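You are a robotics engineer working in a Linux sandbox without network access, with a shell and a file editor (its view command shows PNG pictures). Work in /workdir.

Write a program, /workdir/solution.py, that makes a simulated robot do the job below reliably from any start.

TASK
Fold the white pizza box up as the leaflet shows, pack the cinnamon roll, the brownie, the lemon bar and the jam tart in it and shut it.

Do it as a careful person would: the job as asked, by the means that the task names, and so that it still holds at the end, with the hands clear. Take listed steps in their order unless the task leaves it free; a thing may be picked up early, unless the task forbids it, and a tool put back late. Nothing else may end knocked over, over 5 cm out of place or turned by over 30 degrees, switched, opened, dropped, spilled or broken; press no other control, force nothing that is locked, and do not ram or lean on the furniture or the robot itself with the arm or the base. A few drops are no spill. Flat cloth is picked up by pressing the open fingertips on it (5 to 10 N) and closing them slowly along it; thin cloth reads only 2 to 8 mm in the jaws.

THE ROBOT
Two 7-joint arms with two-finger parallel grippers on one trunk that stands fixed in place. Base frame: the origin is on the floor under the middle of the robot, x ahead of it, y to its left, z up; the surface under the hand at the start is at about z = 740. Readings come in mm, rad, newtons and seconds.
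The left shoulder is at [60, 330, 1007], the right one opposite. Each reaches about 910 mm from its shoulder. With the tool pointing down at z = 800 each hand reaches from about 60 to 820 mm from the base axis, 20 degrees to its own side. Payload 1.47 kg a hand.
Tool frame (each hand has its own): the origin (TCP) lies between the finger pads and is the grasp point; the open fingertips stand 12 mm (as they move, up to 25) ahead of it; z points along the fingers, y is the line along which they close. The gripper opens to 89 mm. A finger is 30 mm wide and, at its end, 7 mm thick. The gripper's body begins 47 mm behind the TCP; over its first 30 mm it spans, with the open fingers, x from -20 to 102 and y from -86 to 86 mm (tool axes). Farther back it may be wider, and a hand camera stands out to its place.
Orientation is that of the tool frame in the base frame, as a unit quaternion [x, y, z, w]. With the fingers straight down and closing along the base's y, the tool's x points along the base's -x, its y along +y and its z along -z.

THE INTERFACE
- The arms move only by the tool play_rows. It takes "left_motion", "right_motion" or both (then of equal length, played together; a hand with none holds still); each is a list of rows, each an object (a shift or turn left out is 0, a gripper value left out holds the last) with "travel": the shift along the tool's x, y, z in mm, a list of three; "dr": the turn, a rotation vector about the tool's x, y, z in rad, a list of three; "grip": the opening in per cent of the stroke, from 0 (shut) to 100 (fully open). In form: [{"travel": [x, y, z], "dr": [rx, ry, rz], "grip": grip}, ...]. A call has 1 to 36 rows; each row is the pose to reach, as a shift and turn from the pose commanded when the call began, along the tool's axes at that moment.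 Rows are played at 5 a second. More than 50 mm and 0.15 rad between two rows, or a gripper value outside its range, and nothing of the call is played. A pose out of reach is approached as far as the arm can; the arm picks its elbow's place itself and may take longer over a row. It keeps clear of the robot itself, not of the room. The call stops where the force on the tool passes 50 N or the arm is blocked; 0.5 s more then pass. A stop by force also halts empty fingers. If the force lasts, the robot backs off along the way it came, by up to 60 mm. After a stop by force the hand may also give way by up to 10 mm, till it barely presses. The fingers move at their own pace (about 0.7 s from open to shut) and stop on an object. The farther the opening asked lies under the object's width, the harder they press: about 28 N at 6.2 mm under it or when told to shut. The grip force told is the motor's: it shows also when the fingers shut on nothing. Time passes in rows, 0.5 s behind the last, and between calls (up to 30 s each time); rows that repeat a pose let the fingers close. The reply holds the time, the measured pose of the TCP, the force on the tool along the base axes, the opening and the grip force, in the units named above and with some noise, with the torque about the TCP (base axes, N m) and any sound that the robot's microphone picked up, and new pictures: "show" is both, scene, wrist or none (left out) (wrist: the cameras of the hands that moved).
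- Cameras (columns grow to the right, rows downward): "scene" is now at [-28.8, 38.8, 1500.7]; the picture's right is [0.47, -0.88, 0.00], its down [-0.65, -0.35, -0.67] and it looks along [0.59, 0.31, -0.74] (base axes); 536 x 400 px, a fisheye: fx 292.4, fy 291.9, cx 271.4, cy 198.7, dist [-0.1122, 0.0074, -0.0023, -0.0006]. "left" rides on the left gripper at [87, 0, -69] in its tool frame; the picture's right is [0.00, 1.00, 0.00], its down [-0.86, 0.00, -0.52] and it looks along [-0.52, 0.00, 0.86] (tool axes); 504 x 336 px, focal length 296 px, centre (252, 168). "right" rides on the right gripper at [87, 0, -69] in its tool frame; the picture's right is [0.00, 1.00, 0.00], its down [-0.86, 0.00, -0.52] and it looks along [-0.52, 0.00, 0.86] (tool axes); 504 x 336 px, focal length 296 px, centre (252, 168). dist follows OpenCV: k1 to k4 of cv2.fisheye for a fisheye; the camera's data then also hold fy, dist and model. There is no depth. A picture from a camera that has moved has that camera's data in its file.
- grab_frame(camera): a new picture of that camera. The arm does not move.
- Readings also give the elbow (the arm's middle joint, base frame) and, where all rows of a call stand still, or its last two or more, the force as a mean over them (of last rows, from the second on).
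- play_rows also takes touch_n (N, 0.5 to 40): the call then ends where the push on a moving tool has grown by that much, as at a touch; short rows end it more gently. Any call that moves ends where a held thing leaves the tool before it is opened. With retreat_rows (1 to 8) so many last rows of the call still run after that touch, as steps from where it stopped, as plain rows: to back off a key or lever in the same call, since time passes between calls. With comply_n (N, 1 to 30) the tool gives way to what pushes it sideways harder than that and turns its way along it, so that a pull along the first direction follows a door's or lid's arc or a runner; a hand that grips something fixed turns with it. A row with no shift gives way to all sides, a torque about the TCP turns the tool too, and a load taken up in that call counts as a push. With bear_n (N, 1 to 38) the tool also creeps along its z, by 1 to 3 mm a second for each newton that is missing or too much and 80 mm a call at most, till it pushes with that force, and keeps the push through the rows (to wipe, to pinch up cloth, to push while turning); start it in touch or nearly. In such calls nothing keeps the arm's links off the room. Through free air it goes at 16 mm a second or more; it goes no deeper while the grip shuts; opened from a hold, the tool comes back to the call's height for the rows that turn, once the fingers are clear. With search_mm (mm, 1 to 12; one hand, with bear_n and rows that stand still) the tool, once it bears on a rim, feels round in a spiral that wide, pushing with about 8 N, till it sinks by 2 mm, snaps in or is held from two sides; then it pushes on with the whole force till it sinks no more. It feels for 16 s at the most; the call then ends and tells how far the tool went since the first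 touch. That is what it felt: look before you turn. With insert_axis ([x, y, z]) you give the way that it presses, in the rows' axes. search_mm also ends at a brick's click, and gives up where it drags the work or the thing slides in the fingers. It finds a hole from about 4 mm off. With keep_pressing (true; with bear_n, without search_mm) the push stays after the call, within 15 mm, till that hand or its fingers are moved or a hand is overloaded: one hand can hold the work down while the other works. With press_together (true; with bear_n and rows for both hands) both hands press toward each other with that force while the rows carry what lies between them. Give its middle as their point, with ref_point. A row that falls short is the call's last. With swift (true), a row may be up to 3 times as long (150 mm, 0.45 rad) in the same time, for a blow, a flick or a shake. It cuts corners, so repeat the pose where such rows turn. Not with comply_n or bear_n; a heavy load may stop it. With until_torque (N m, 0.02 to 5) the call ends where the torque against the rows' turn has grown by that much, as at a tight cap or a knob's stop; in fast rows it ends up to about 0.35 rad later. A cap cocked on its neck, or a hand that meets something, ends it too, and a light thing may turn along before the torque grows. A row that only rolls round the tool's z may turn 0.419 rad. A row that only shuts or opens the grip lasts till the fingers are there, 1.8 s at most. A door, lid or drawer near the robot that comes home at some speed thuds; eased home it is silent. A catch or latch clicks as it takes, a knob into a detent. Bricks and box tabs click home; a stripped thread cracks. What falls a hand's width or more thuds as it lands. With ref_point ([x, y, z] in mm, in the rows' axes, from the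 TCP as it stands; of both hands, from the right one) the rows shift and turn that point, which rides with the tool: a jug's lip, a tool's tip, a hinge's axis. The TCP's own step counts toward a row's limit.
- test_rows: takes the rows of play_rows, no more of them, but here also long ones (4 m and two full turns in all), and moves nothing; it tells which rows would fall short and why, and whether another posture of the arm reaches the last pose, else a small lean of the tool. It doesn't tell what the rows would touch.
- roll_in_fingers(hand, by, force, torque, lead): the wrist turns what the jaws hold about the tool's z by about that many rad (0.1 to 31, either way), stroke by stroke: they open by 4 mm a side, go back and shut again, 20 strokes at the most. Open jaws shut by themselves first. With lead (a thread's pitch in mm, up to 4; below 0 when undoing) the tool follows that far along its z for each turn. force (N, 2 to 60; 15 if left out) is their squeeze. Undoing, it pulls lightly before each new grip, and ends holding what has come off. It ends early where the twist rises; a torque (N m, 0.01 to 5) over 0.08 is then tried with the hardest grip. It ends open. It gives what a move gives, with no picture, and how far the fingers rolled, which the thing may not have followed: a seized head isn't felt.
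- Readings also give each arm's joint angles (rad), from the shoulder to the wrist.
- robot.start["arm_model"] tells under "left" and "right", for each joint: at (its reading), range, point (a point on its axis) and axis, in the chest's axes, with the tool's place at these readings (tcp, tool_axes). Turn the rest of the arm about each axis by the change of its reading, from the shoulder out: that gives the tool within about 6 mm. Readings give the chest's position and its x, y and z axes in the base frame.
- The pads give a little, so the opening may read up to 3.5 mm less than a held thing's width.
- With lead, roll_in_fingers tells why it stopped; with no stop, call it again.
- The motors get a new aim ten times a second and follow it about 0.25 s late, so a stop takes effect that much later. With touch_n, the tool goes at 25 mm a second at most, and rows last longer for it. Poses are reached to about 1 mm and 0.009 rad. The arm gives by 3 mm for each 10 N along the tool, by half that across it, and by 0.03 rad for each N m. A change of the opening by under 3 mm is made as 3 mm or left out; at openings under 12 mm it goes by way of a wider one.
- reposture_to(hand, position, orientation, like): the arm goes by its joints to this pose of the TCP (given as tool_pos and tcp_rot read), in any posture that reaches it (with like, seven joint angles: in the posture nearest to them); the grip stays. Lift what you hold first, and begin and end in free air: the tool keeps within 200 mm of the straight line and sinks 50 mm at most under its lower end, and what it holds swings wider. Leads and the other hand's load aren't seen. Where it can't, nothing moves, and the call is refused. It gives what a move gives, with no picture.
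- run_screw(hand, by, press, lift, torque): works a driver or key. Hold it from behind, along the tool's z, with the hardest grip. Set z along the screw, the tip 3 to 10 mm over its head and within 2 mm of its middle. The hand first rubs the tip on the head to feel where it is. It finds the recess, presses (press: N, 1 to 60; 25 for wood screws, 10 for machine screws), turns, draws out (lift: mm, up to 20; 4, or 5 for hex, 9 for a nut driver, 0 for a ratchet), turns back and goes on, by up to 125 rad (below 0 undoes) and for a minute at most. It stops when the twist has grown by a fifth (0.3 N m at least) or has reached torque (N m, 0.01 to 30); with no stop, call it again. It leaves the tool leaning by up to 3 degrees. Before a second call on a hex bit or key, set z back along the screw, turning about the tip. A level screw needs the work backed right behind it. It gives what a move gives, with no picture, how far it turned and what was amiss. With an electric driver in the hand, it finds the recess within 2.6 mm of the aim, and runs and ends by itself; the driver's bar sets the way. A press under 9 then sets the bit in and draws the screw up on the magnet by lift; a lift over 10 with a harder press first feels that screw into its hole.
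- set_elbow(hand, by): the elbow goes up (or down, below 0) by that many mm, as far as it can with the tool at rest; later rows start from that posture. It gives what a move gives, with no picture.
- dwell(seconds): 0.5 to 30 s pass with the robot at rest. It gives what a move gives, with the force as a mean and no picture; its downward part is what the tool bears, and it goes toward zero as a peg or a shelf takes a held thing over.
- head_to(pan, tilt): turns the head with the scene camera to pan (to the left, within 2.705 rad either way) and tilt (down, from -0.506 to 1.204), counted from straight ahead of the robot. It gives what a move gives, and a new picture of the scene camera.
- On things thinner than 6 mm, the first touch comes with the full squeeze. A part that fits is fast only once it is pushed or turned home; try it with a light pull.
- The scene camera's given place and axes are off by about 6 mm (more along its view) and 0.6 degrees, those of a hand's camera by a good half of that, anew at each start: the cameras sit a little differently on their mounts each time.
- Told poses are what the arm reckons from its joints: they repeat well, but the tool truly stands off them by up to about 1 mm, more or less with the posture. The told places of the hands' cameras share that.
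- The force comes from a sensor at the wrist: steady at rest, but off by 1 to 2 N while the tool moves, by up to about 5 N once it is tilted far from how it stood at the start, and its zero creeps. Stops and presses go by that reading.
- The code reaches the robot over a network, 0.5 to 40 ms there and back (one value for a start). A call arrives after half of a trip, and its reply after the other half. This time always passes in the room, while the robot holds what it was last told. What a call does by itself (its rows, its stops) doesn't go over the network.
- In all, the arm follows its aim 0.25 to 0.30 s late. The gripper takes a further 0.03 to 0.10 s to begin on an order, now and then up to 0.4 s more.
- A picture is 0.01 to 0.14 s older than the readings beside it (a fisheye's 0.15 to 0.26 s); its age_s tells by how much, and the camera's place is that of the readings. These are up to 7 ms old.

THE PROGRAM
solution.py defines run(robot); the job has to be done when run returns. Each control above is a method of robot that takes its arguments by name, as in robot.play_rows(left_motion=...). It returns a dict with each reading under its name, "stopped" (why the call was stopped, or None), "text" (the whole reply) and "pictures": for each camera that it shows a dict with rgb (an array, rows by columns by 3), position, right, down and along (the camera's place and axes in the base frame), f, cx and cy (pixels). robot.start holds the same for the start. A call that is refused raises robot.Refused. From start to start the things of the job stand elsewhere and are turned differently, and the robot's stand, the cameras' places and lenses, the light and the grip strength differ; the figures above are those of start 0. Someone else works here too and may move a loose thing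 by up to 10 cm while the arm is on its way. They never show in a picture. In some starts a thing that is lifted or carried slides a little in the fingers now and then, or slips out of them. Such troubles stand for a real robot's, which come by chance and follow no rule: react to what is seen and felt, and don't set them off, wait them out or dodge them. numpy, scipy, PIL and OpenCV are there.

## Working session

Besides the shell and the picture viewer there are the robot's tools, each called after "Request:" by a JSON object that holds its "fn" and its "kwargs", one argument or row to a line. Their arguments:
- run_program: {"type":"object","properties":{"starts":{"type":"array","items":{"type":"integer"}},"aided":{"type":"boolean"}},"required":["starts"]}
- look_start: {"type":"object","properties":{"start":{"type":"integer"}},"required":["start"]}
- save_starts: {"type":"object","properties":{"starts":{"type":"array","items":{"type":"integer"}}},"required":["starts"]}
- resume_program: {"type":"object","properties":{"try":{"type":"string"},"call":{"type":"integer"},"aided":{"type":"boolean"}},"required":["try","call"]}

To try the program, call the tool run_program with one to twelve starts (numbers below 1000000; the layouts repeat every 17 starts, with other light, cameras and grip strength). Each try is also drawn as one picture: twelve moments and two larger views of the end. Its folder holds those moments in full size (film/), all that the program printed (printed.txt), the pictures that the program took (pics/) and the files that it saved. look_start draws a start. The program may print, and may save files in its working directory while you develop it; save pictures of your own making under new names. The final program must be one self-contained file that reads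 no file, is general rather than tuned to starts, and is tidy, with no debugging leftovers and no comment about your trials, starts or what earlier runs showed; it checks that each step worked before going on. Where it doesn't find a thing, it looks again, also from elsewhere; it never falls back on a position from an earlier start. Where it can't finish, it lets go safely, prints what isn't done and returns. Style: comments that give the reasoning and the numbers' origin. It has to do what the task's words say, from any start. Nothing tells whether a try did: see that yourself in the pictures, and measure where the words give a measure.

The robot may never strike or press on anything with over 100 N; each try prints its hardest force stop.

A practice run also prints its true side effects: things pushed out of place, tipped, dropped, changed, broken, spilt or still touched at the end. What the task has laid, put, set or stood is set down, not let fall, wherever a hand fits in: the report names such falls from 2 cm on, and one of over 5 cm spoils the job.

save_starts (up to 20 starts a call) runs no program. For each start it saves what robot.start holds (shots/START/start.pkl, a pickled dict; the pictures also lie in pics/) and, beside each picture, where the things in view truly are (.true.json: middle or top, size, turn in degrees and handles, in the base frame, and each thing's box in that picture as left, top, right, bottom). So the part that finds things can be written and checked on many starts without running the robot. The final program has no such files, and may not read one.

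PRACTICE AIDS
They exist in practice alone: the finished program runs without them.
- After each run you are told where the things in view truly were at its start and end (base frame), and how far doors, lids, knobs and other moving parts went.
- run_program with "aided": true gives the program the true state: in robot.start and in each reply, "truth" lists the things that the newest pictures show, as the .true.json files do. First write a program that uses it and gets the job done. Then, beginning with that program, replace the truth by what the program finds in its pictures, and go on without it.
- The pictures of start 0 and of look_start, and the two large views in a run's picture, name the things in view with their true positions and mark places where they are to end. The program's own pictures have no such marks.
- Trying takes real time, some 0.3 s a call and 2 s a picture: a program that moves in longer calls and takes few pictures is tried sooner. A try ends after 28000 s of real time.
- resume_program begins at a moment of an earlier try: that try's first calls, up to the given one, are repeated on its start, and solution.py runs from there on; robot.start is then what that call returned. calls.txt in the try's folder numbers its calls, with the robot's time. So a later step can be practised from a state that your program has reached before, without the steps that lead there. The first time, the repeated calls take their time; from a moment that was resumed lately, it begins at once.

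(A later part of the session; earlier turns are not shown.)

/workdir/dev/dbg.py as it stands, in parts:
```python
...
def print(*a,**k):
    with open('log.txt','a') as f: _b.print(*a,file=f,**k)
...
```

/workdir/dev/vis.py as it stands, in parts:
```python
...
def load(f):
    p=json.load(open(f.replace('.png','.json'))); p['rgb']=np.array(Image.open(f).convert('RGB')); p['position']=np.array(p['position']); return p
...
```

```bash
cd /workdir; for r in 022 025 027; do echo "=== $r"; awk '/^def run/,0' runs/${r}_*/solution.py; done; echo == x35; cat dev/x35.py; echo == x37; cat dev/x37.py; echo == x38; cat dev/x38.py
```

```text
=== 022
def run(robot):
    take(robot.start); J=Job(robot); H=J.hands
    def loc(cam='scene'):
        angles(H,cam=cam); J.box=BOX[0]=true_frame() or J.box; return J.box
    B=J.box=BOX[0]=Frame(433,136,740,2)
    cr=B.sub(-81.4,0,180).sub(0,10,0)
    H.swing(RIGHT,cr.pose((55,60,120),-90,36,(6,0)))
    H.swing(LEFT,B.pose((40,15,90),190,0,(20,20))); J.hold(LEFT,(40,15),190,(20,20),(-1,0))
    B=loc(); cr=B.sub(-81.4,0,180).sub(0,10,0)
    J.fold_flap(RIGHT,cr,47.5,-90,151,7); 
    J.let_go(LEFT); B=loc()
    cr=B.sub(81.4,0,0).sub(0,10,0)
    H.swing(LEFT,cr.pose((55,60,120),270,36,(6,0)))
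    H.swing(RIGHT,B.pose((-25,-15,100),-180,0,(-8,-28)),-.7); J.hold(RIGHT,(-25,-15),-180,(-8,-28),(1,0))
    B=loc(); cr=B.sub(81.4,0,0).sub(0,10,0)
    J.fold_flap(LEFT,cr,47.5,270,151,7); 
    J.let_go(RIGHT); B=loc()
    H.swing(LEFT,B.pose((119,135,100),180,0,(0,12)))
    H.swing(RIGHT,B.pose((0,-50,100),180,0,(0,-15)))
    J.hold(RIGHT,(0,-50),180,(0,-15))
    for su in (1,-1): J.fold_ear(LEFT,su,1)
    J.let_go(RIGHT)
    H.move_both({RIGHT:[B.pose((-119,-135,100),180,0,(0,-12))],LEFT:[B.pose((0,55,100),180,0,(0,15))]})
    B=loc()
    J.hold(LEFT,(0,55),180,(0,15),(0,-1))
    for su in (-1,1): J.fold_ear(RIGHT,su,-1)
    H.move(RIGHT,[B.pose((0,-180,90),180,36,(0,-6))])
    B=loc()
    J.front_wall(RIGHT)
    VERB[0]=True
    J.roll_over(RIGHT)
    J.let_go(LEFT); loc()
=== 025
def run(robot):
    take(robot.start); J=Job(robot); H=J.hands; VERB[0]=True
    B=J.box=BOX[0]=Frame(437,135,740,3); H.asked[LEFT]=0; H.asked[RIGHT]=40; J.braced[LEFT]=vec(-4,-3,0)
    crease = B.sub(0, -86.6, -90); hand=RIGHT
    inner = lambda s, z, w=0, lean=0: crease.pose((-s, 0, z), -90, w, (lean, 0), -w / 2)
    def mid(s,z,w,lean):
        p=crease.pose((-s,0,z),-90,18,(lean,0)); return p[0],p[1],w
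    H.aim={RIGHT:inner(32,53,40)}
    H.move(hand, [inner(36, 42, 42), inner(38, 28, 44), inner(36, 18, 41), inner(30, 9, 35,-3), inner(24, 6, 29,-5)], 30)
    angles(H,'150','right')
    H.move(hand, [mid(8, 7, 0,-5)]*5, 30)
    angles(H,'sq','right')
    for l,s,z in ((0,7,8),(5,5,9),(10,4,10),(5,3,10),(0,3,10)):
        H.move(hand, [mid(s, z, 0,l)]*2, 30)
        angles(H,f'lean{l}','right')
    H.move(hand, [inner(16, 10, 26, 0)])
    angles(H,'open','right')
    H.move(hand, [inner(16, 80, 26, 0)], 100)
    angles(H,'out','right')
    angles(H,'out')
=== 027
def run(robot):
    take(robot.start); J=Job(robot); H=J.hands; VERB[0]=True
    B=J.box=BOX[0]=Frame(438,134,740,3); H.asked[LEFT]=0; H.asked[RIGHT]=26; J.braced[LEFT]=vec(-4,-3,0)
    crease = B.sub(0, -86.6, -90); hand=RIGHT
    P=lambda s,z,w=0,spin=-90,lean=0: crease.pose((-s,0,z),spin,w,(lean,0))
    def mid(s,z,w,lean):
        p=crease.pose((-s,0,z),-90,12,(lean,0)); return p[0],p[1],w
    H.move(hand,[P(3,60,26),P(3,7,26)],80)
    H.move(hand, [mid(3, 7, 0,0)]*5, 30); angles(H,'sq','right')
    for l,s,z in ((0,0,7),(-4,1,7),(-8,2,6),(0,3,7)):
        H.move(hand, [mid(s, z, 0,l)]*2, 30)
        angles(H,f'lean{l}','right')
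    H.move(hand,[P(3,7,26)]); angles(H,'open','right')
    H.move(hand,[P(3,75,26),P(4,75),P(4,55)])
    for n in (8,20):
        H.bear(hand,n,-UP,1.4); angles(H,f'press{n}','right')
    H.move(hand,[H.pose(hand,30*UP)])
    angles(H,'out','right')
== x35
def lid_point(a,b,s,n):
    return (86.6+46.7*cosd(a)+s*cosd(a+b)-n*sind(a+b), 1.3+46.7*sind(a)+s*sind(a+b)+n*cosd(a+b))
def run(robot):
    take(robot.start); J=Job(robot); H=J.hands
    def loc(cam='scene'):
        angles(H,cam=cam); J.box=BOX[0]=true_frame() or J.box; return J.box
    B=J.box=BOX[0]=Frame(438,133,740,3); H.asked[LEFT]=0; H.asked[RIGHT]=0; J.braced[LEFT]=vec(-4,-3,0)
    H.move(RIGHT,[H.pose(RIGHT,50*UP)])
    J.let_go(LEFT); B=loc()
    cr=B.sub(-76.5,200,180)
    H.swing(LEFT,B.pose((40,215,90),190,0,(20,20))); J.hold(LEFT,(40,215),190,(20,20),(-1,0))
    H.swing(RIGHT,cr.pose((50,60,120),-90,36,(6,0)))
    J.fold_flap(RIGHT,cr,39.5,-90,153,7)
    J.let_go(LEFT); B=loc()
    cr=B.sub(76.5,225,0)
    H.swing(LEFT,cr.pose((50,60,120),270,36,(6,0)))
    H.swing(RIGHT,B.pose((-15,195,100),-180,0,(-8,-28)),-.7); J.hold(RIGHT,(-15,195),-180,(-8,-28),(1,0))
    B=loc(); cr=B.sub(76.5,225,0)
    J.fold_flap(LEFT,cr,39.5,270,153,7)
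    J.let_go(RIGHT); B=loc()
    cr=B.sub(0,297,90)
    H.swing(LEFT,cr.pose((50,0,120),90,36,(6,0)))
    J.hold(RIGHT,(0,185),-180,(0,-28),(0,1))
    B=loc(); cr=B.sub(0,297,90)
    J.fold_flap(LEFT,cr,39,90,125,7,0)
    J.let_go(RIGHT); B=loc()
    VERB[0]=True
    R=lambda z,w: B.pose((-81.4,-42,z),-270,w,(0,-20))
    H.move(RIGHT,[B.pose((0,100,110),-180,24,(0,-10))]); H.swing(RIGHT,R(100,24)); H.move(RIGHT,[R(20,24)])
    H.move(RIGHT,[H.pose(RIGHT,width=0)]*4)
    wing=lambda a,w,n=19,b=0,s=80: B.pose((76,*lid_point(a,b,s,n)),90,w,(0,52-a-b))
    H.swing(LEFT,wing(0,26,90))
    H.move(LEFT,[wing(0,26)],100)
    H.move(LEFT,[H.pose(LEFT,width=0)]*4); angles(H,'gripped')
    H.move(LEFT,[wing(a,0) for a in range(12,97,12)],100); H.wait(7); angles(H,'raised')
    H.move(LEFT,[wing(a,0) for a in (84,72,62,54)],100); angles(H,'back')
    H.move(LEFT,[H.pose(LEFT,width=26)]*2)
    H.move(LEFT,[wing(54,26,70),H.pose(LEFT,(0,0,120))]); angles(H,'free')
    H.move(RIGHT,[H.pose(RIGHT,width=24)]*2)
    H.move(RIGHT,[R(85,24),B.pose((-60,-140,90),-270,0,(0,-25))],120); B=loc()
== x37
def lid_point(a,b,s,n):
    return (86.6+46.7*cosd(a)+s*cosd(a+b)-n*sind(a+b), 1.3+46.7*sind(a)+s*sind(a+b)+n*cosd(a+b))
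def run(robot):
    take(robot.start); J=Job(robot); H=J.hands; VERB[0]=True
    B=J.box=BOX[0]=Frame(438,138,740,3); H.asked[RIGHT]=0; H.asked[LEFT]=26
    H.move(RIGHT,[B.pose((0,-130,70),-180,0,(0,-25)),B.pose((0,-105,42),-180,0,(0,-40)),B.pose((0,-93,38),-180,0,(0,-40))],120); angles(H,'stop')
    tip=lambda v,z,lean: B.pose((0,v+6*cosd(lean),z-6*sind(lean)),180,0,(0,lean))
    blade=lambda a,b,lean,s,n=-1.3: tip(*lid_point(a,b,s,n),lean)
    H.move(LEFT,[B.pose((60,330,250),90,0,(0,10))])
    H.swing(LEFT,tip(330,200,30))
    H.move(LEFT,[blade(28,0,50,205),blade(30,0,50,145)])
    H.move(LEFT,[blade(42,8,50,142),blade(52,14,50,130),blade(57,18,52,100)],80); angles(H,'75')
    H.move(LEFT,[blade(62,14,55,66),blade(75,14,50,58),blade(90,18,42,50)],30); angles(H,'wall')
    H.move(LEFT,[blade(92,30,32,46),blade(92,42,25,44)],30); angles(H,'42')
    H.move(LEFT,[blade(90,55,22,52),blade(90,66,20,68)],20); angles(H,'66')
    V=lambda beta,s,lean,w: B.pose((0,*lid_point(90,90-beta,s,-1.3)),180,w,(0,lean),w/2)
    def Vs(beta,gapv=0):
        s=78
        v,z=lid_point(90,90-beta,s,-1.3); lean=np.degrees(np.arctan2(z-36,88.2-v)); w=np.hypot(z-36,88.2-v)
        return B.pose((0,v+gapv,z),180,w,(0,lean),w/2)
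    H.move(LEFT,[V(24,70,19,0),V(24,70,19,40),V(24,70,19,86)],40); angles(H,'opened')
    H.move(LEFT,[V(24,70,32,86),Vs(24)],30); angles(H,'V')
    def flap(beta,phi,r,extra=0):
        g=phi-beta; v,z=lid_point(90,90-beta,163.7,0)
        v+=-r*cosd(g)-1.3*sind(g)+extra; z+=-r*sind(g)+1.3*cosd(g)
        return B.pose((0,v-6*cosd(25),z-6*sind(25)),-180,0,(0,-25))
    H.move(RIGHT,[B.pose((0,-125,60),-180,0,(0,-35)),flap(24,70,24,-22)],80); angles(H,'before','right')
    H.move(RIGHT,[flap(24,70,24),flap(24,85,24,5)],20); angles(H,'85','right')
    H.move(RIGHT,[flap(24,100,24,7),flap(23,118,24,7)],20); angles(H,'118','right')
    H.move_both({RIGHT:[flap(17,115,24,7)],LEFT:[Vs(17)]},20); angles(H,'b17','right')
    H.move_both({RIGHT:[flap(11,110,24,7)],LEFT:[Vs(11)]},20); angles(H,'b11','right')
    H.move_both({RIGHT:[flap(11,110,24,-20)],LEFT:[Vs(9)]},20); angles(H,'retreat','right')
    top=lambda z: B.pose((0,-62,z),-180,0,(0,-20))
    H.move(RIGHT,[B.pose((0,-95,100),-180,0,(0,-20)),top(100)],60)
    H.move_both({RIGHT:[top(54)],LEFT:[Vs(3)]},25); angles(H,'down','right')
    H.bear(RIGHT,8,-UP,2); H.wait(8); angles(H,'pressed')
    H.move(RIGHT,[H.pose(RIGHT,(0,-20,80))],40); angles(H,'r off')
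    H.move(LEFT,[H.pose(LEFT,(0,8,6)),H.pose(LEFT,(0,30,100))],40); angles(H,'off')
    H.wait(20); angles(H,'20s')
== x38
def viewpose(F,at,height,spin,tilt=20,width=STROKE):
    axes=F.axes@turn(UP,spin)@DOWN@turn((0,1,0),tilt)
    return F.world((*at,height))-axes@vec(87,0,-69),axes,width
def run(robot):
    take(robot.start); J=Job(robot); H=J.hands
    T=Frame(0,0,740,0)
    park={LEFT:T.pose((330,560,270),180,STROKE),RIGHT:T.pose((330,-400,270),-180,STROKE)}
    for h in (RIGHT,LEFT): H.swing(h,park[h])
    take(H.call('head_to',pan=0.25,tilt=1.0))
    B=true_frame(); print(B.origin,B.yaw)
    C=Frame(*B.world((0,60,0)),0)
    def look(h,F,at,ht,spin,tilt=20):
        for t in (tilt,tilt/2,0):
            p=viewpose(F,at,ht,spin,t)
            if H.arm[h].posture(p) is not None:
                try: H.swing(h,p)
                except robot.Refused as e: print('refused',h,at,spin,e); return
                H.call('grab_frame',camera=h); return
        print('unreachable',h,at,spin)
    look(LEFT,C,(30,0),330,180); look(LEFT,C,(0,-120),190,90); look(LEFT,C,(0,100),190,270)
    H.swing(LEFT,park[LEFT])
    look(RIGHT,C,(30,-100),300,-180); look(RIGHT,C,(0,0),190,-90); look(RIGHT,C,(0,-200),190,-270)
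    look(RIGHT,T,(540,-180),400,-180)
    for n,sp in (('brownie',-180),('cinnamon roll',-250)):
        look(RIGHT,T,TRUTH[n]['centre'][:2],190,sp)
```

```bash
cd /workdir; cat dev/sim.py dev/vis.py dev/v1.py dev/v2.py dev/l.sh dev/last.sh dev/mont.py; ls runs
```

```text
# offline geometry checks
import pickle,glob
for _f in ('10_geom','20_motion'): exec(open(f'/workdir/parts/{_f}.py').read())
_s=open('/workdir/dev/dbg.py').read(); exec(_s[_s.index('def balls'):_s.index('def take')])
np.set_printoptions(precision=1, suppress=True, linewidth=170)
ST=pickle.load(open('/workdir/shots/2/start.pkl','rb'))
ARM={h:Arm(ST,h) for h in (LEFT,RIGHT)}
def pairgap(pl,pr,sl=-.3,sr=-.3,v=True):
    ql=ARM[LEFT].posture(pl,sl); qr=ARM[RIGHT].posture(pr,sr)
    if ql is None or qr is None:
        if v: print('unreachable',ql,qr)
        return -99
    g=gap(balls(ARM[LEFT],ql,pl[2]),balls(ARM[RIGHT],qr,pr[2]))
    if v: print('gap %.0f'%g[0],g[1].round(),'L',ql,'R',qr)
    return g[0]
def boxpts(lo,hi,s=4):
    g=np.stack(np.meshgrid(*[np.linspace(a,b,max(2,int(abs(b-a)/s)+1)) for a,b in zip(lo,hi)]),-1).reshape(-1,3)
    return g[(np.isclose(g,lo)|np.isclose(g,hi)).any(1)]
def grip_points(pose):
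    p,R,w=pose; t=finger_reach(w); out={}
    for n,sy in (('f+',1),('f-',-1)):
        f=np.vstack([boxpts((-15,w/2,t-6),(15,w/2+6,t),3),boxpts((-15,w/2,t-40),(15,w/2+13,t-6),3)])
        out[n]=f*(1,sy,1)
        k=np.vstack([boxpts((-15,w/2+5,t-60),(15,w/2+30,t-42)),boxpts((-15,30,t-70),(15,50+w*.4,t-57))])
        out['k'+n[1]]=k*(1,sy,1)
    out['body']=np.vstack([boxpts((-30,-53,-140),(30,53,-47),6),boxpts((-55,-15,-125),(-30,15,-80),6)])
    out['cam']=np.vstack([boxpts((72,-22,-100),(105,22,-55),6),boxpts((30,-15,-125),(90,15,-100),6)])
    return {n:p+a@R.T for n,a in out.items()}
def panels(B,**a):
    """name -> (origin, axes, lo, hi) boxes; angles in degrees"""
    g=lambda n:a.get(n,0); out={}
    def hinge(par,pt,axis,ang):
        R0,t0=par; S=turn(axis,ang); pt=vec(*pt,1.3); return R0@S, R0@(pt-S@pt)+t0
    root=(B.axes,B.origin)
    def add(n,T,u,v): out[n]=(T[1],T[0],vec(min(u),min(v),0),vec(max(u),max(v),2.6))
    add('base',root,(-81.4,81.4),(-86.6,86.6))
    for s,n in ((-1,'l'),(1,'r')):
        T=hinge(root,(s*81.4,0),(0,-s,0),g(n+'s')); add(n+'s',T,(s*81.4,s*129),(-83.3,83.3))
        add(n+'fe',hinge(T,(0,-83.3),(-1,0,0),g(n+'fe')),(s*84,s*127),(-83.3,-141.5))
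        add(n+'be',hinge(T,(0,83.3),(1,0,0),g(n+'be')),(s*84,s*127),(83.3,137))
    T=hinge(root,(0,-86.6),(-1,0,0),g('fw')); add('fw',T,(-83,83),(-86.6,-133.6))
    T=hinge(T,(0,-133.6),(-1,0,0),g('wt')); add('wt',T,(-80,80),(-133.6,-140.5))
    T=hinge(T,(0,-140.5),(-1,0,0),g('iw')); add('iw',T,(-78,78),(-140.5,-186))
    T=hinge(root,(0,86.6),(1,0,0),g('bw')); add('bw',T,(-82,82),(86.6,133.3))
    T=hinge(T,(0,133.3),(1,0,0),g('l')); add('l',T,(-77,77),(133.3,297))
    add('lf',hinge(T,(0,297),(1,0,0),g('lf')),(-70,70),(297,336))
    for s,n in ((-1,'l'),(1,'r')): add(n+'lw',hinge(T,(s*76.5,0),(0,-s,0),g(n+'lw')),(s*76.5,s*116),(155,285))
    return out
def clearance(pose,P,lim=12,v=True,skip=('base',)):
    res=[]
    for gn,pts in grip_points(pose).items():
        z=pts[:,2].min()-740
        if z<lim and gn[0]!='f': res.append((z,gn,'table'))
        for n,(o,R,lo,hi) in P.items():
            if n in skip: continue
            q=(pts-o)@R; d=np.linalg.norm(np.maximum(np.maximum(lo-q,q-hi),0),axis=1).min()
            if d<lim: res.append((d,gn,n))
    res.sort()
    if v: print('   ',' '.join(f'{g}/{n}={d:.0f}' for d,g,n in res))
    return res
import sys,json,glob,pickle,time,os
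for _f in ('10_geom','20_motion','30_see'): exec(open(f'/workdir/parts/{_f}.py').read())
from PIL import Image
np.set_printoptions(precision=2, suppress=True, linewidth=170)
def load(f):
    p=json.load(open(f.replace('.png','.json'))); p['rgb']=np.array(Image.open(f).convert('RGB')); p['position']=np.array(p['position']); return p
def fingerballs(p,w=88.9):
    ax=np.array([p[k] for k in ('right','down','along')]).T
    C=np.array([[0,1,0],[-.856,0,-.516],[-.516,0,.856]]).T
    R=ax@C.T; tcp=p['position']-R@vec(87,0,-69); tl=finger_reach(w); out=[]
    for sy in (-1,1):
        for t in np.linspace(0,1,6):
            out.append(np.r_[tcp+R@vec(0,sy*(w/2+4+8*t),tl-8-45*t),17])
    return np.array(out)
def mkview(f,**k):
    p=load(f); return View(p,fingerballs(p) if 'dist' not in p else np.zeros((0,4)),**k)
def draw(box,v,reach=3):
    im=v.lens['rgb'].copy(); im[v.clear==0]=im[v.clear==0]//2+np.array([60,0,0],np.uint8)
    used,n,found,ok=box.measure(v,reach); px=v.project(box.edges(box.frame,box.angle,v.eye)[0])[used]
    for p,q,o in zip(px,found,ok):
        cv2.circle(im,tuple(np.round(p).astype(int).tolist()),1,(0,255,0) if o and np.linalg.norm(p-q)<1.5 else (255,0,0),-1)
    return im
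def sheet(ims,cols,f='/workdir/dev/a.png',sc=1):
    h=max(i.shape[0] for i in ims); w=max(i.shape[1] for i in ims)
    W=np.zeros((h*((len(ims)+cols-1)//cols),w*cols,3),np.uint8)
    for k,i in enumerate(ims): W[h*(k//cols):h*(k//cols)+i.shape[0],w*(k%cols):w*(k%cols)+i.shape[1]]=i
    if sc!=1: W=cv2.resize(W,None,fx=sc,fy=sc,interpolation=cv2.INTER_AREA if sc<1 else cv2.INTER_CUBIC)
    Image.fromarray(W).save(f)
exec(open('/workdir/dev/vis.py').read())
ims=[]; RES=[]
for s in (0,1,4,6,7,8,10,13,15,16):
    d=f'/workdir/runs/038_start{s}'
    tr=open(d+'/log.txt').readline().strip() if os.path.exists(d+'/log.txt') else ''
    t0=time.time(); b=Box(); v=mkview(d+'/pics/004_scene.png'); b.search(v); c=(b.frame.origin[:2],b.frame.yaw); q=b.fit([v],reaches=(6,3,3))
    print(s,tr[:40],'| search',c,'fit',b.frame.origin[:2],round(b.frame.yaw,2),'q %.2f'%q,'%.1fs'%(time.time()-t0))
    fl=sorted(glob.glob(d+'/pics/*_left.png'))[1:]; fr=sorted(glob.glob(d+'/pics/*_right.png'))[1:-3]
    if not fl: continue
    vs=[mkview(f) for f in fl+fr]; m={'l':np.zeros(6),'r':np.zeros(6)}
    q=b.fit(vs[:1]); print('    one',b.frame.origin[:2],round(b.frame.yaw,2),'q %.2f'%q)
    t0=time.time(); q=b.fit(vs,[m['l']]*len(fl)+[m['r']]*len(fr)); print('    all',b.frame.origin[:2],round(b.frame.yaw,2),'q %.2f'%q,m,'%.1fs'%(time.time()-t0))
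    for v in vs:
        used,n,found,ok=b.measure(v,5); P,A=b.edges(b.frame,b.angle,v.eye); px=v.project(P[used])
        r=((found-px)*n).sum(1); N=np.cross(A[used],UP); g=((v.project(P[used]+N)-px)*n).sum(1)
        for i,ri,gi,o in zip(used,r,g,ok):
            if o: RES.append((i,ri/abs(gi),ri))
    if s in (4,8): ims+=[draw(b,v) for v in vs]
sheet(ims,3)
RES=np.array(RES); pickle.dump(RES,open('/workdir/dev/res.pkl','wb'))
names=list(b.PANELS); k0=None; acc=[]
for i in range(len(b.rim)+1):
    if i==len(b.rim) or not b.along[i].any():
        if acc and len(np.concatenate(acc))>8:
            print(names[b.owner[k0]],b.rim[k0,:2],'->',' '.join('%.1f'%np.median(a) if len(a) else '-' for a in acc[::max(1,len(acc)//6)]),'| %.2f'%np.median(np.concatenate(acc)))
        k0=i; acc=[]
    else: acc.append(RES[RES[:,0]==i,1])
exec(open('/workdir/dev/vis.py').read())
import re
def truth(s):
    T={}
    for f in glob.glob(f'/workdir/shots/{s}/pics/*.true.json'):
        t=json.load(open(f)); t=t['things'] if isinstance(t,dict) else t
        for x in t: T[x['name']]=x
    return T
if __name__=='__main__':
  ims=[]
  for s in (0,1,4,7,8,10,15,16):
    d=f'/workdir/runs/038_start{s}'; T=truth(s); fr=sorted(glob.glob(d+'/pics/*_right.png'))
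    w=mkview(fr[1]).white
    c=T['baking tin']['centre']
    for f in fr[-3:-1]:
        v=mkview(f,white=w/w.max()*230); P=grid(c[0]-110,c[0]+110,c[1]-110,c[1]+110,766,1.1)
        ims.append(np.clip(sample(v.rgb,v.project(P))*230,0,255).astype(np.uint8))
        out=''
        for n,r in (('jam tart',12),('lemon bar',14),('brownie',19),('cinnamon roll',19),('baking tin',5)):
            q=T[n]['centre']; a=sample(v.rgb,v.project(grid(q[0]-r,q[0]+r,q[1]-r,q[1]+r,T[n]['foot_top_z'][1],1))).reshape(-1,3)+1e-3
            m=np.median(np.c_[np.log(a[:,0]/a[:,1]),np.log(a[:,1]/a[:,2]),a[:,1]],0); out+=f' {n[:3]} {m}'
        a=v.rgb.reshape(-1,3); print(s,out,'med',np.median(np.c_[np.log(a[:,0]/a[:,1]),np.log(a[:,1]/a[:,2]),a[:,1]],0))
  sheet(ims,8)
#!/bin/bash
/workdir/dev/last.sh 190 | sed 's/ bw=-\?0 / /; s/ llw=-\?0 / /; s/ rlw=-\?0 / /; s/ lf=-\?0 / /; s/ l=-\?0 / /;'"$1"; date
#!/bin/bash
d=$(ls -d /workdir/runs/* | sort | tail -1); echo $d; cut -c1-${1:-200} $d/log.txt; tail -5 $d/printed.txt | cut -c1-200
import sys
from PIL import Image
out=sys.argv[1]; cols=int(sys.argv[2]); sc=float(sys.argv[3]); fl=sys.argv[4:]
flip=False
if fl[0]=='flip': flip=True; fl=fl[1:]
ims=[Image.open(f).convert('RGB') for f in fl]
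if flip: ims=[i.rotate(180) for i in ims]
ims=[i.resize((int(i.width*sc),int(i.height*sc)),Image.LANCZOS) for i in ims]
w=max(i.width for i in ims);h=max(i.height for i in ims)
W=Image.new('RGB',(w*cols,h*((len(ims)+cols-1)//cols)))
for k,i in enumerate(ims): W.paste(i,(w*(k%cols),h*(k//cols)))
W.save(out)
002_start1
003_start0
004_start2
005_start2
006_start2
007_start2
008_start2
009_start2
010_start2
011_start2
012_start2
013_start6
014_start2
015_start2
016_start2
017_start2
018_start2
019_start2
020_start2
021_start2
022_start2
023_start2
024_start2
025_start2
026_start2
027_start2
028_start2
029_start2
030_start2
031_start2
032_start2
033_start2
034_start2
035_start2
036_start2
037_start2
038_start0
038_start1
038_start10
038_start13
038_start15
038_start16
038_start4
038_start6
038_start7
038_start8
```

View /workdir/start0/pics/000_scene.png

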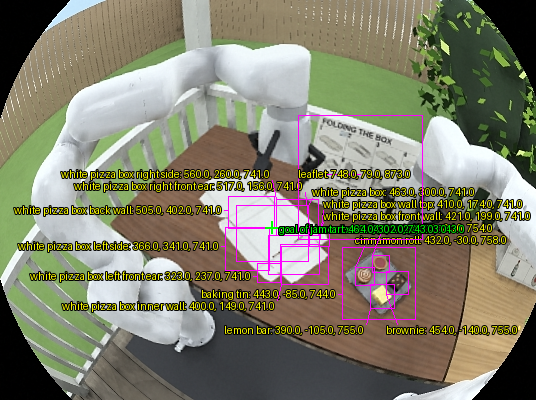

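```bash
cd /workdir; python3 dev/mont.py dev/a.png 4 0.9 $(for s in 0 1 4 6 7 8 10 13 15 16; do echo runs/038_start$s/pics/004_scene.png; done); python3 - <<'E'
import json,glob
for s in range(17):
    T={}
    for f in glob.glob(f'/workdir/shots/{s}/pics/*.true.json'):
        t=json.load(open(f)); t=t['things'] if isinstance(t,dict) else t
        for x in t: T[x['name']]=x
    print(s,[(n[:14],[round(c) for c in x['centre'][:2]],round(x.get('yaw',0)),[round(c) for c in x.get('size',[])]) for n,x in T.items() if 'now' not in x and n not in ('brownie','lemon bar','jam tart','cinnamon roll')])
E
```

```text
Traceback (most recent call last):
  File "<stdin>", line 7, in <module>
KeyError: 'centre'
```

View /workdir/dev/a.png

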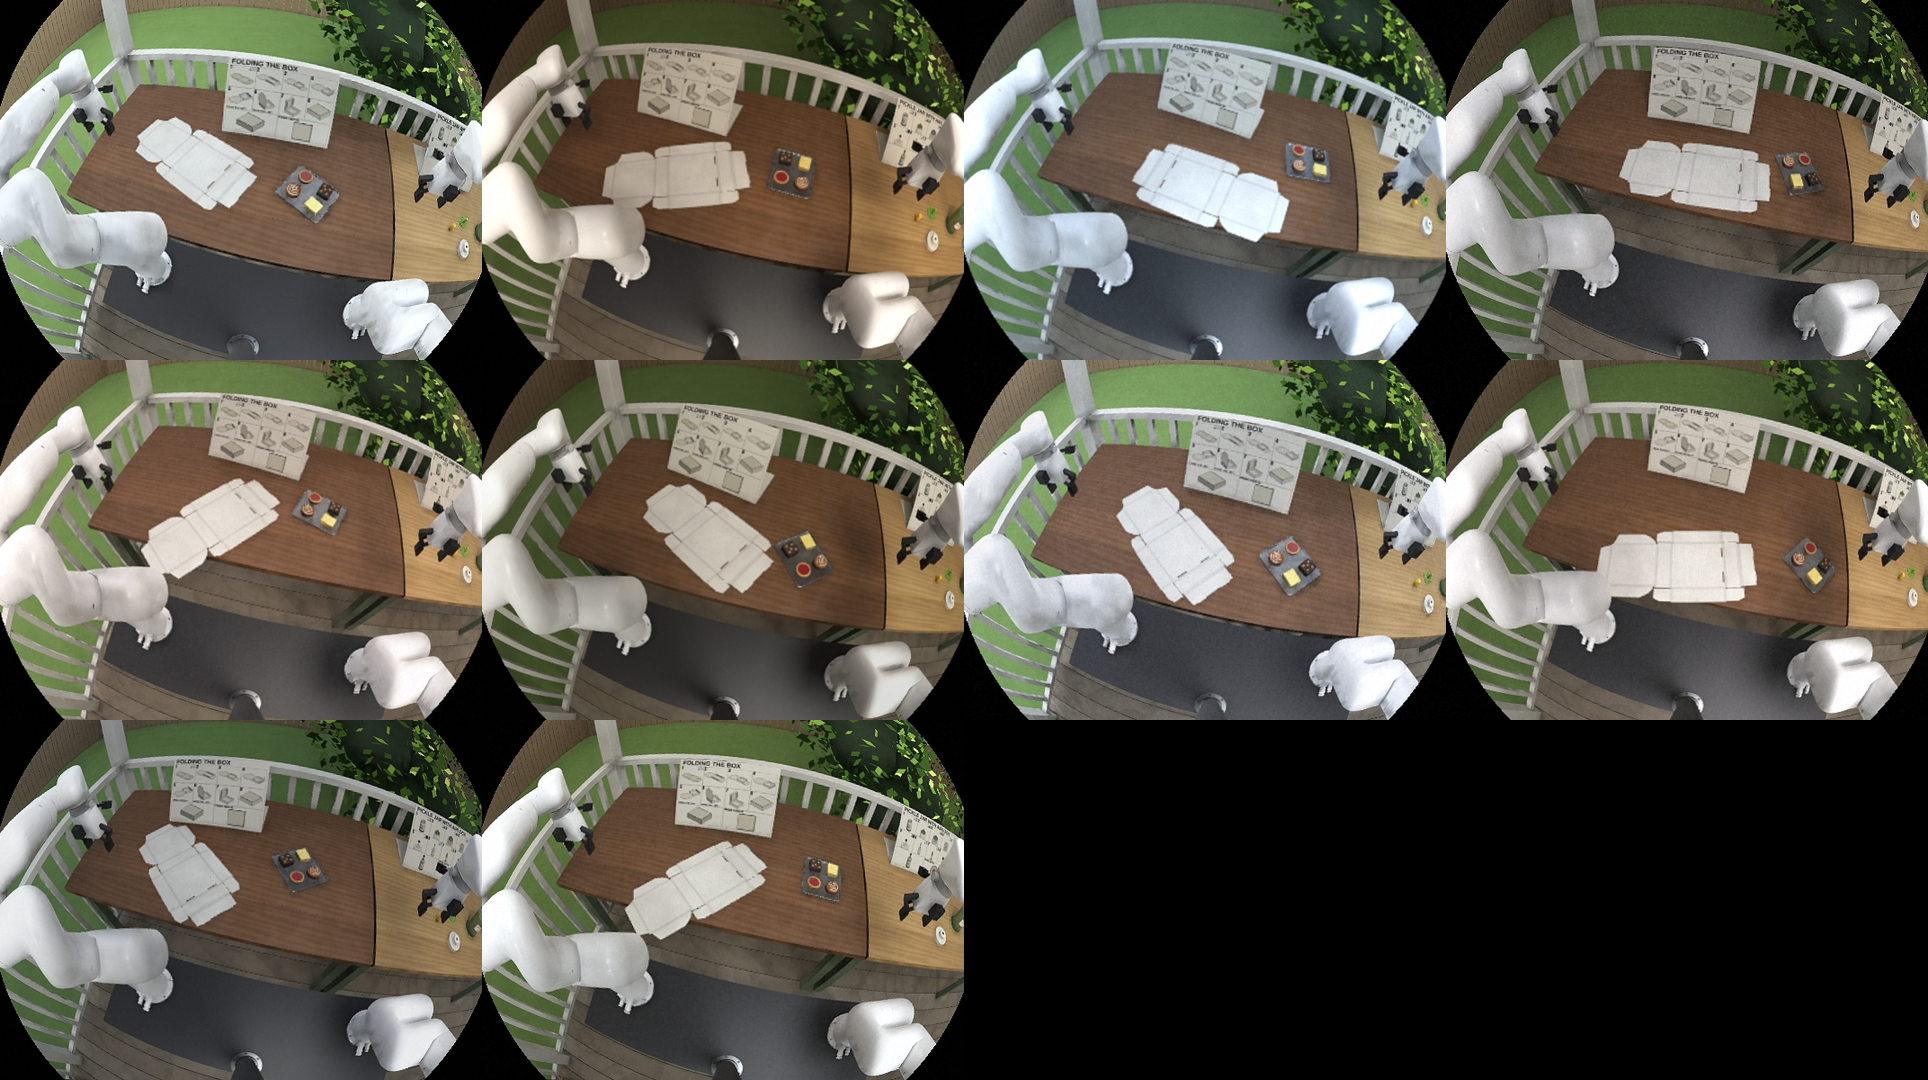

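```bash
cd /workdir; ls pics | head; ls runs/003_start0/pics runs/002_start1/pics | head -40; python3 - <<'E'
import json,glob
for s in range(17):
    T={}
    for f in glob.glob(f'/workdir/shots/{s}/pics/*.true.json'):
        t=json.load(open(f)); t=t['things'] if isinstance(t,dict) else t
        for x in t: T[x['name']]=x
    print(s,[(n[:14],[round(c) for c in x['centre'][:2]],round(x.get('yaw',0))) for n,x in T.items() if 'centre' in x and 'now' not in x and n not in ('brownie','lemon bar','jam tart','cinnamon roll')])
    if s==0: print(T['leaflet'],T['white pizza box'],T['baking tin'], [x for x in T.values() if 'centre' not in x][:2])
E
```

```text
runs/002_start1/pics:
000_left.json
000_left.png
000_right.json
000_right.png
000_scene.json
000_scene.png

runs/003_start0/pics:
000_left.json
000_left.png
000_right.json
000_right.png
000_scene.json
000_scene.png
002_left.json
002_left.png
003_left.json
003_left.png
005_left.json
005_left.png
006_left.json
006_left.png
007_left.json
007_left.png
008_left.json
008_left.png
010_left.json
010_left.png
011_left.json
011_left.png
012_left.json
012_left.png
014_left.json
014_left.png
015_left.json
015_left.png
018_right.json
018_right.png
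0 [('white pizza bo', [463, 300], -23), ('baking tin', [443, -85], -29), ('leaflet', [748, 79], -87)]
{'name': 'leaflet', 'centre': [748.0, 79.0, 873.0], 'size': [420.0, 193.0, 265.0], 'yaw': -87.0, 'tilt': 0, 'foot_top_z': [740.0, 1005.0], 'box': [7, 209, 291, 336]} {'name': 'white pizza box', 'centre': [463.0, 300.0, 741.0], 'size': [163.0, 173.0, 3.0], 'yaw': -23.0, 'tilt': 0, 'foot_top_z': [740.0, 743.0], 'box': [222, 27, 383, 175]} {'name': 'baking tin', 'centre': [443.0, -85.0, 744.0], 'size': [155.0, 180.0, 8.0], 'yaw': -29.0, 'tilt': 0, 'foot_top_z': [740.0, 748.0], 'box': [0, 31, 100, 164]} [{'name': 'white pizza box inside', 'top': [464.0, 302.0, 743.0], 'size': [136.0, 136.0], 'yaw': -23.0}]
1 [('white pizza bo', [413, 235], 20), ('leaflet', [727, 359], -98), ('baking tin', [500, -100], 86)]
2 [('white pizza bo', [435, 121], 8)]
3 [('white pizza bo', [418, 75], 12)]
4 [('white pizza bo', [411, 188], 171), ('baking tin', [599, -217], 3)]
5 [('white pizza bo', [357, 258], 14), ('baking tin', [419, -115], -85)]
6 [('white pizza bo', [481, 61], 5)]
7 [('white pizza bo', [512, 219], 51), ('baking tin', [609, -115], -18)]
8 [('white pizza bo', [425, 164], -29), ('baking tin', [439, -138], 128)]
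9 [('white pizza bo', [447, 170], -3), ('baking tin', [459, -127], 76)]
10 [('white pizza bo', [371, 221], -39), ('baking tin', [402, -153], -46)]
11 [('white pizza bo', [388, 175], 10), ('baking tin', [508, -223], 159)]
12 [('white pizza bo', [439, 46], 11)]
13 [('white pizza bo', [347, 82], 15), ('baking tin', [441, -310], -40)]
14 [('white pizza bo', [422, 226], -7), ('baking tin', [416, -141], 18)]
15 [('white pizza bo', [462, 350], -41), ('baking tin', [601, -25], 125)]
16 [('white pizza bo', [518, 208], 49), ('baking tin', [614, -189], 88)]
```

```bash
cd /workdir; ls runs/003_start0/pics/*.png | tr '\n' ' '; python3 dev/mont.py dev/a.png 4 0.9 $(ls runs/003_start0/pics/*.png | tail -8)
```

```text
runs/003_start0/pics/000_left.png runs/003_start0/pics/000_right.png runs/003_start0/pics/000_scene.png runs/003_start0/pics/002_left.png runs/003_start0/pics/003_left.png runs/003_start0/pics/005_left.png runs/003_start0/pics/006_left.png runs/003_start0/pics/007_left.png runs/003_start0/pics/008_left.png runs/003_start0/pics/010_left.png runs/003_start0/pics/011_left.png runs/003_start0/pics/012_left.png runs/003_start0/pics/014_left.png runs/003_start0/pics/015_left.png runs/003_start0/pics/018_right.png 
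```

View /workdir/dev/a.png

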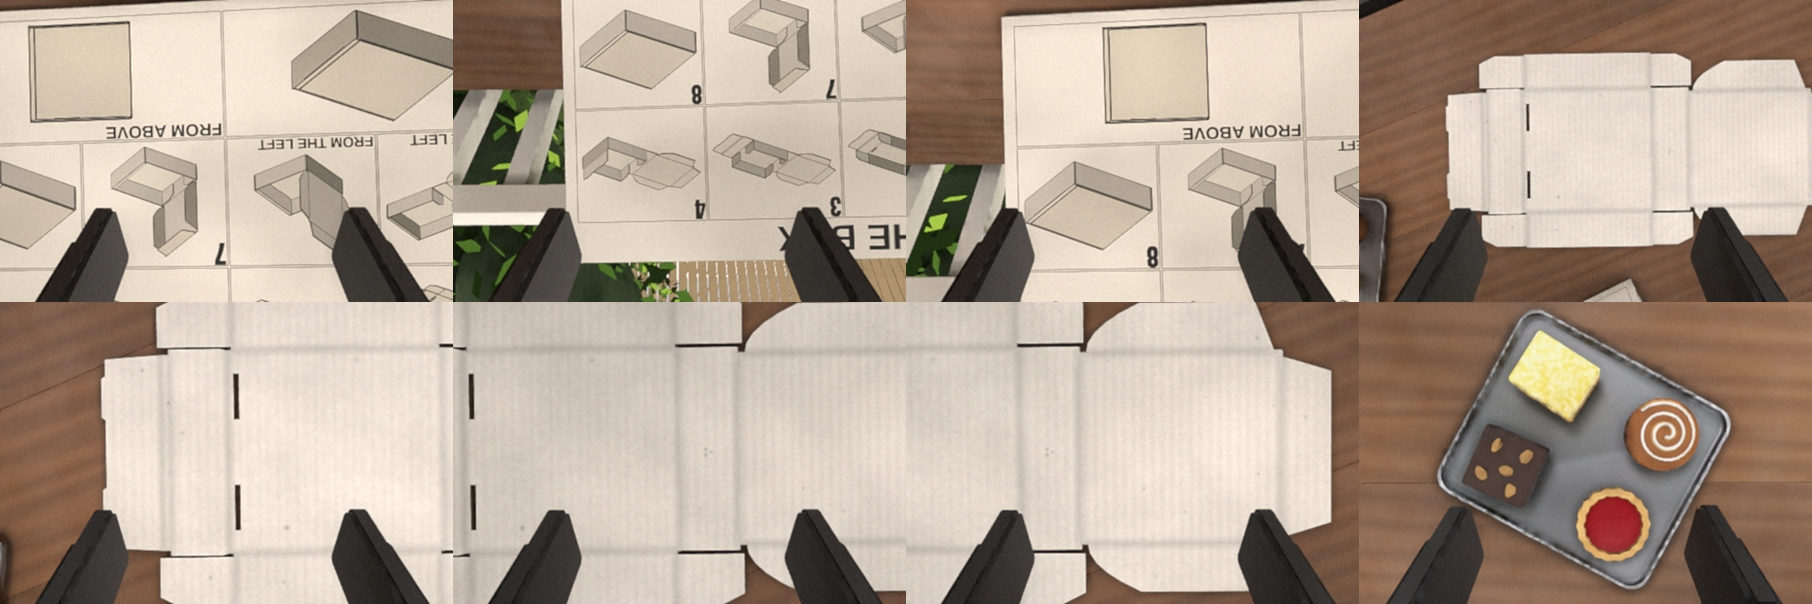

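```bash
cd /workdir; python3 dev/mont.py dev/a.png 3 1.25 flip runs/003_start0/pics/{002,003,005,006,007,008}_left.png
```

```text
(no output)
```

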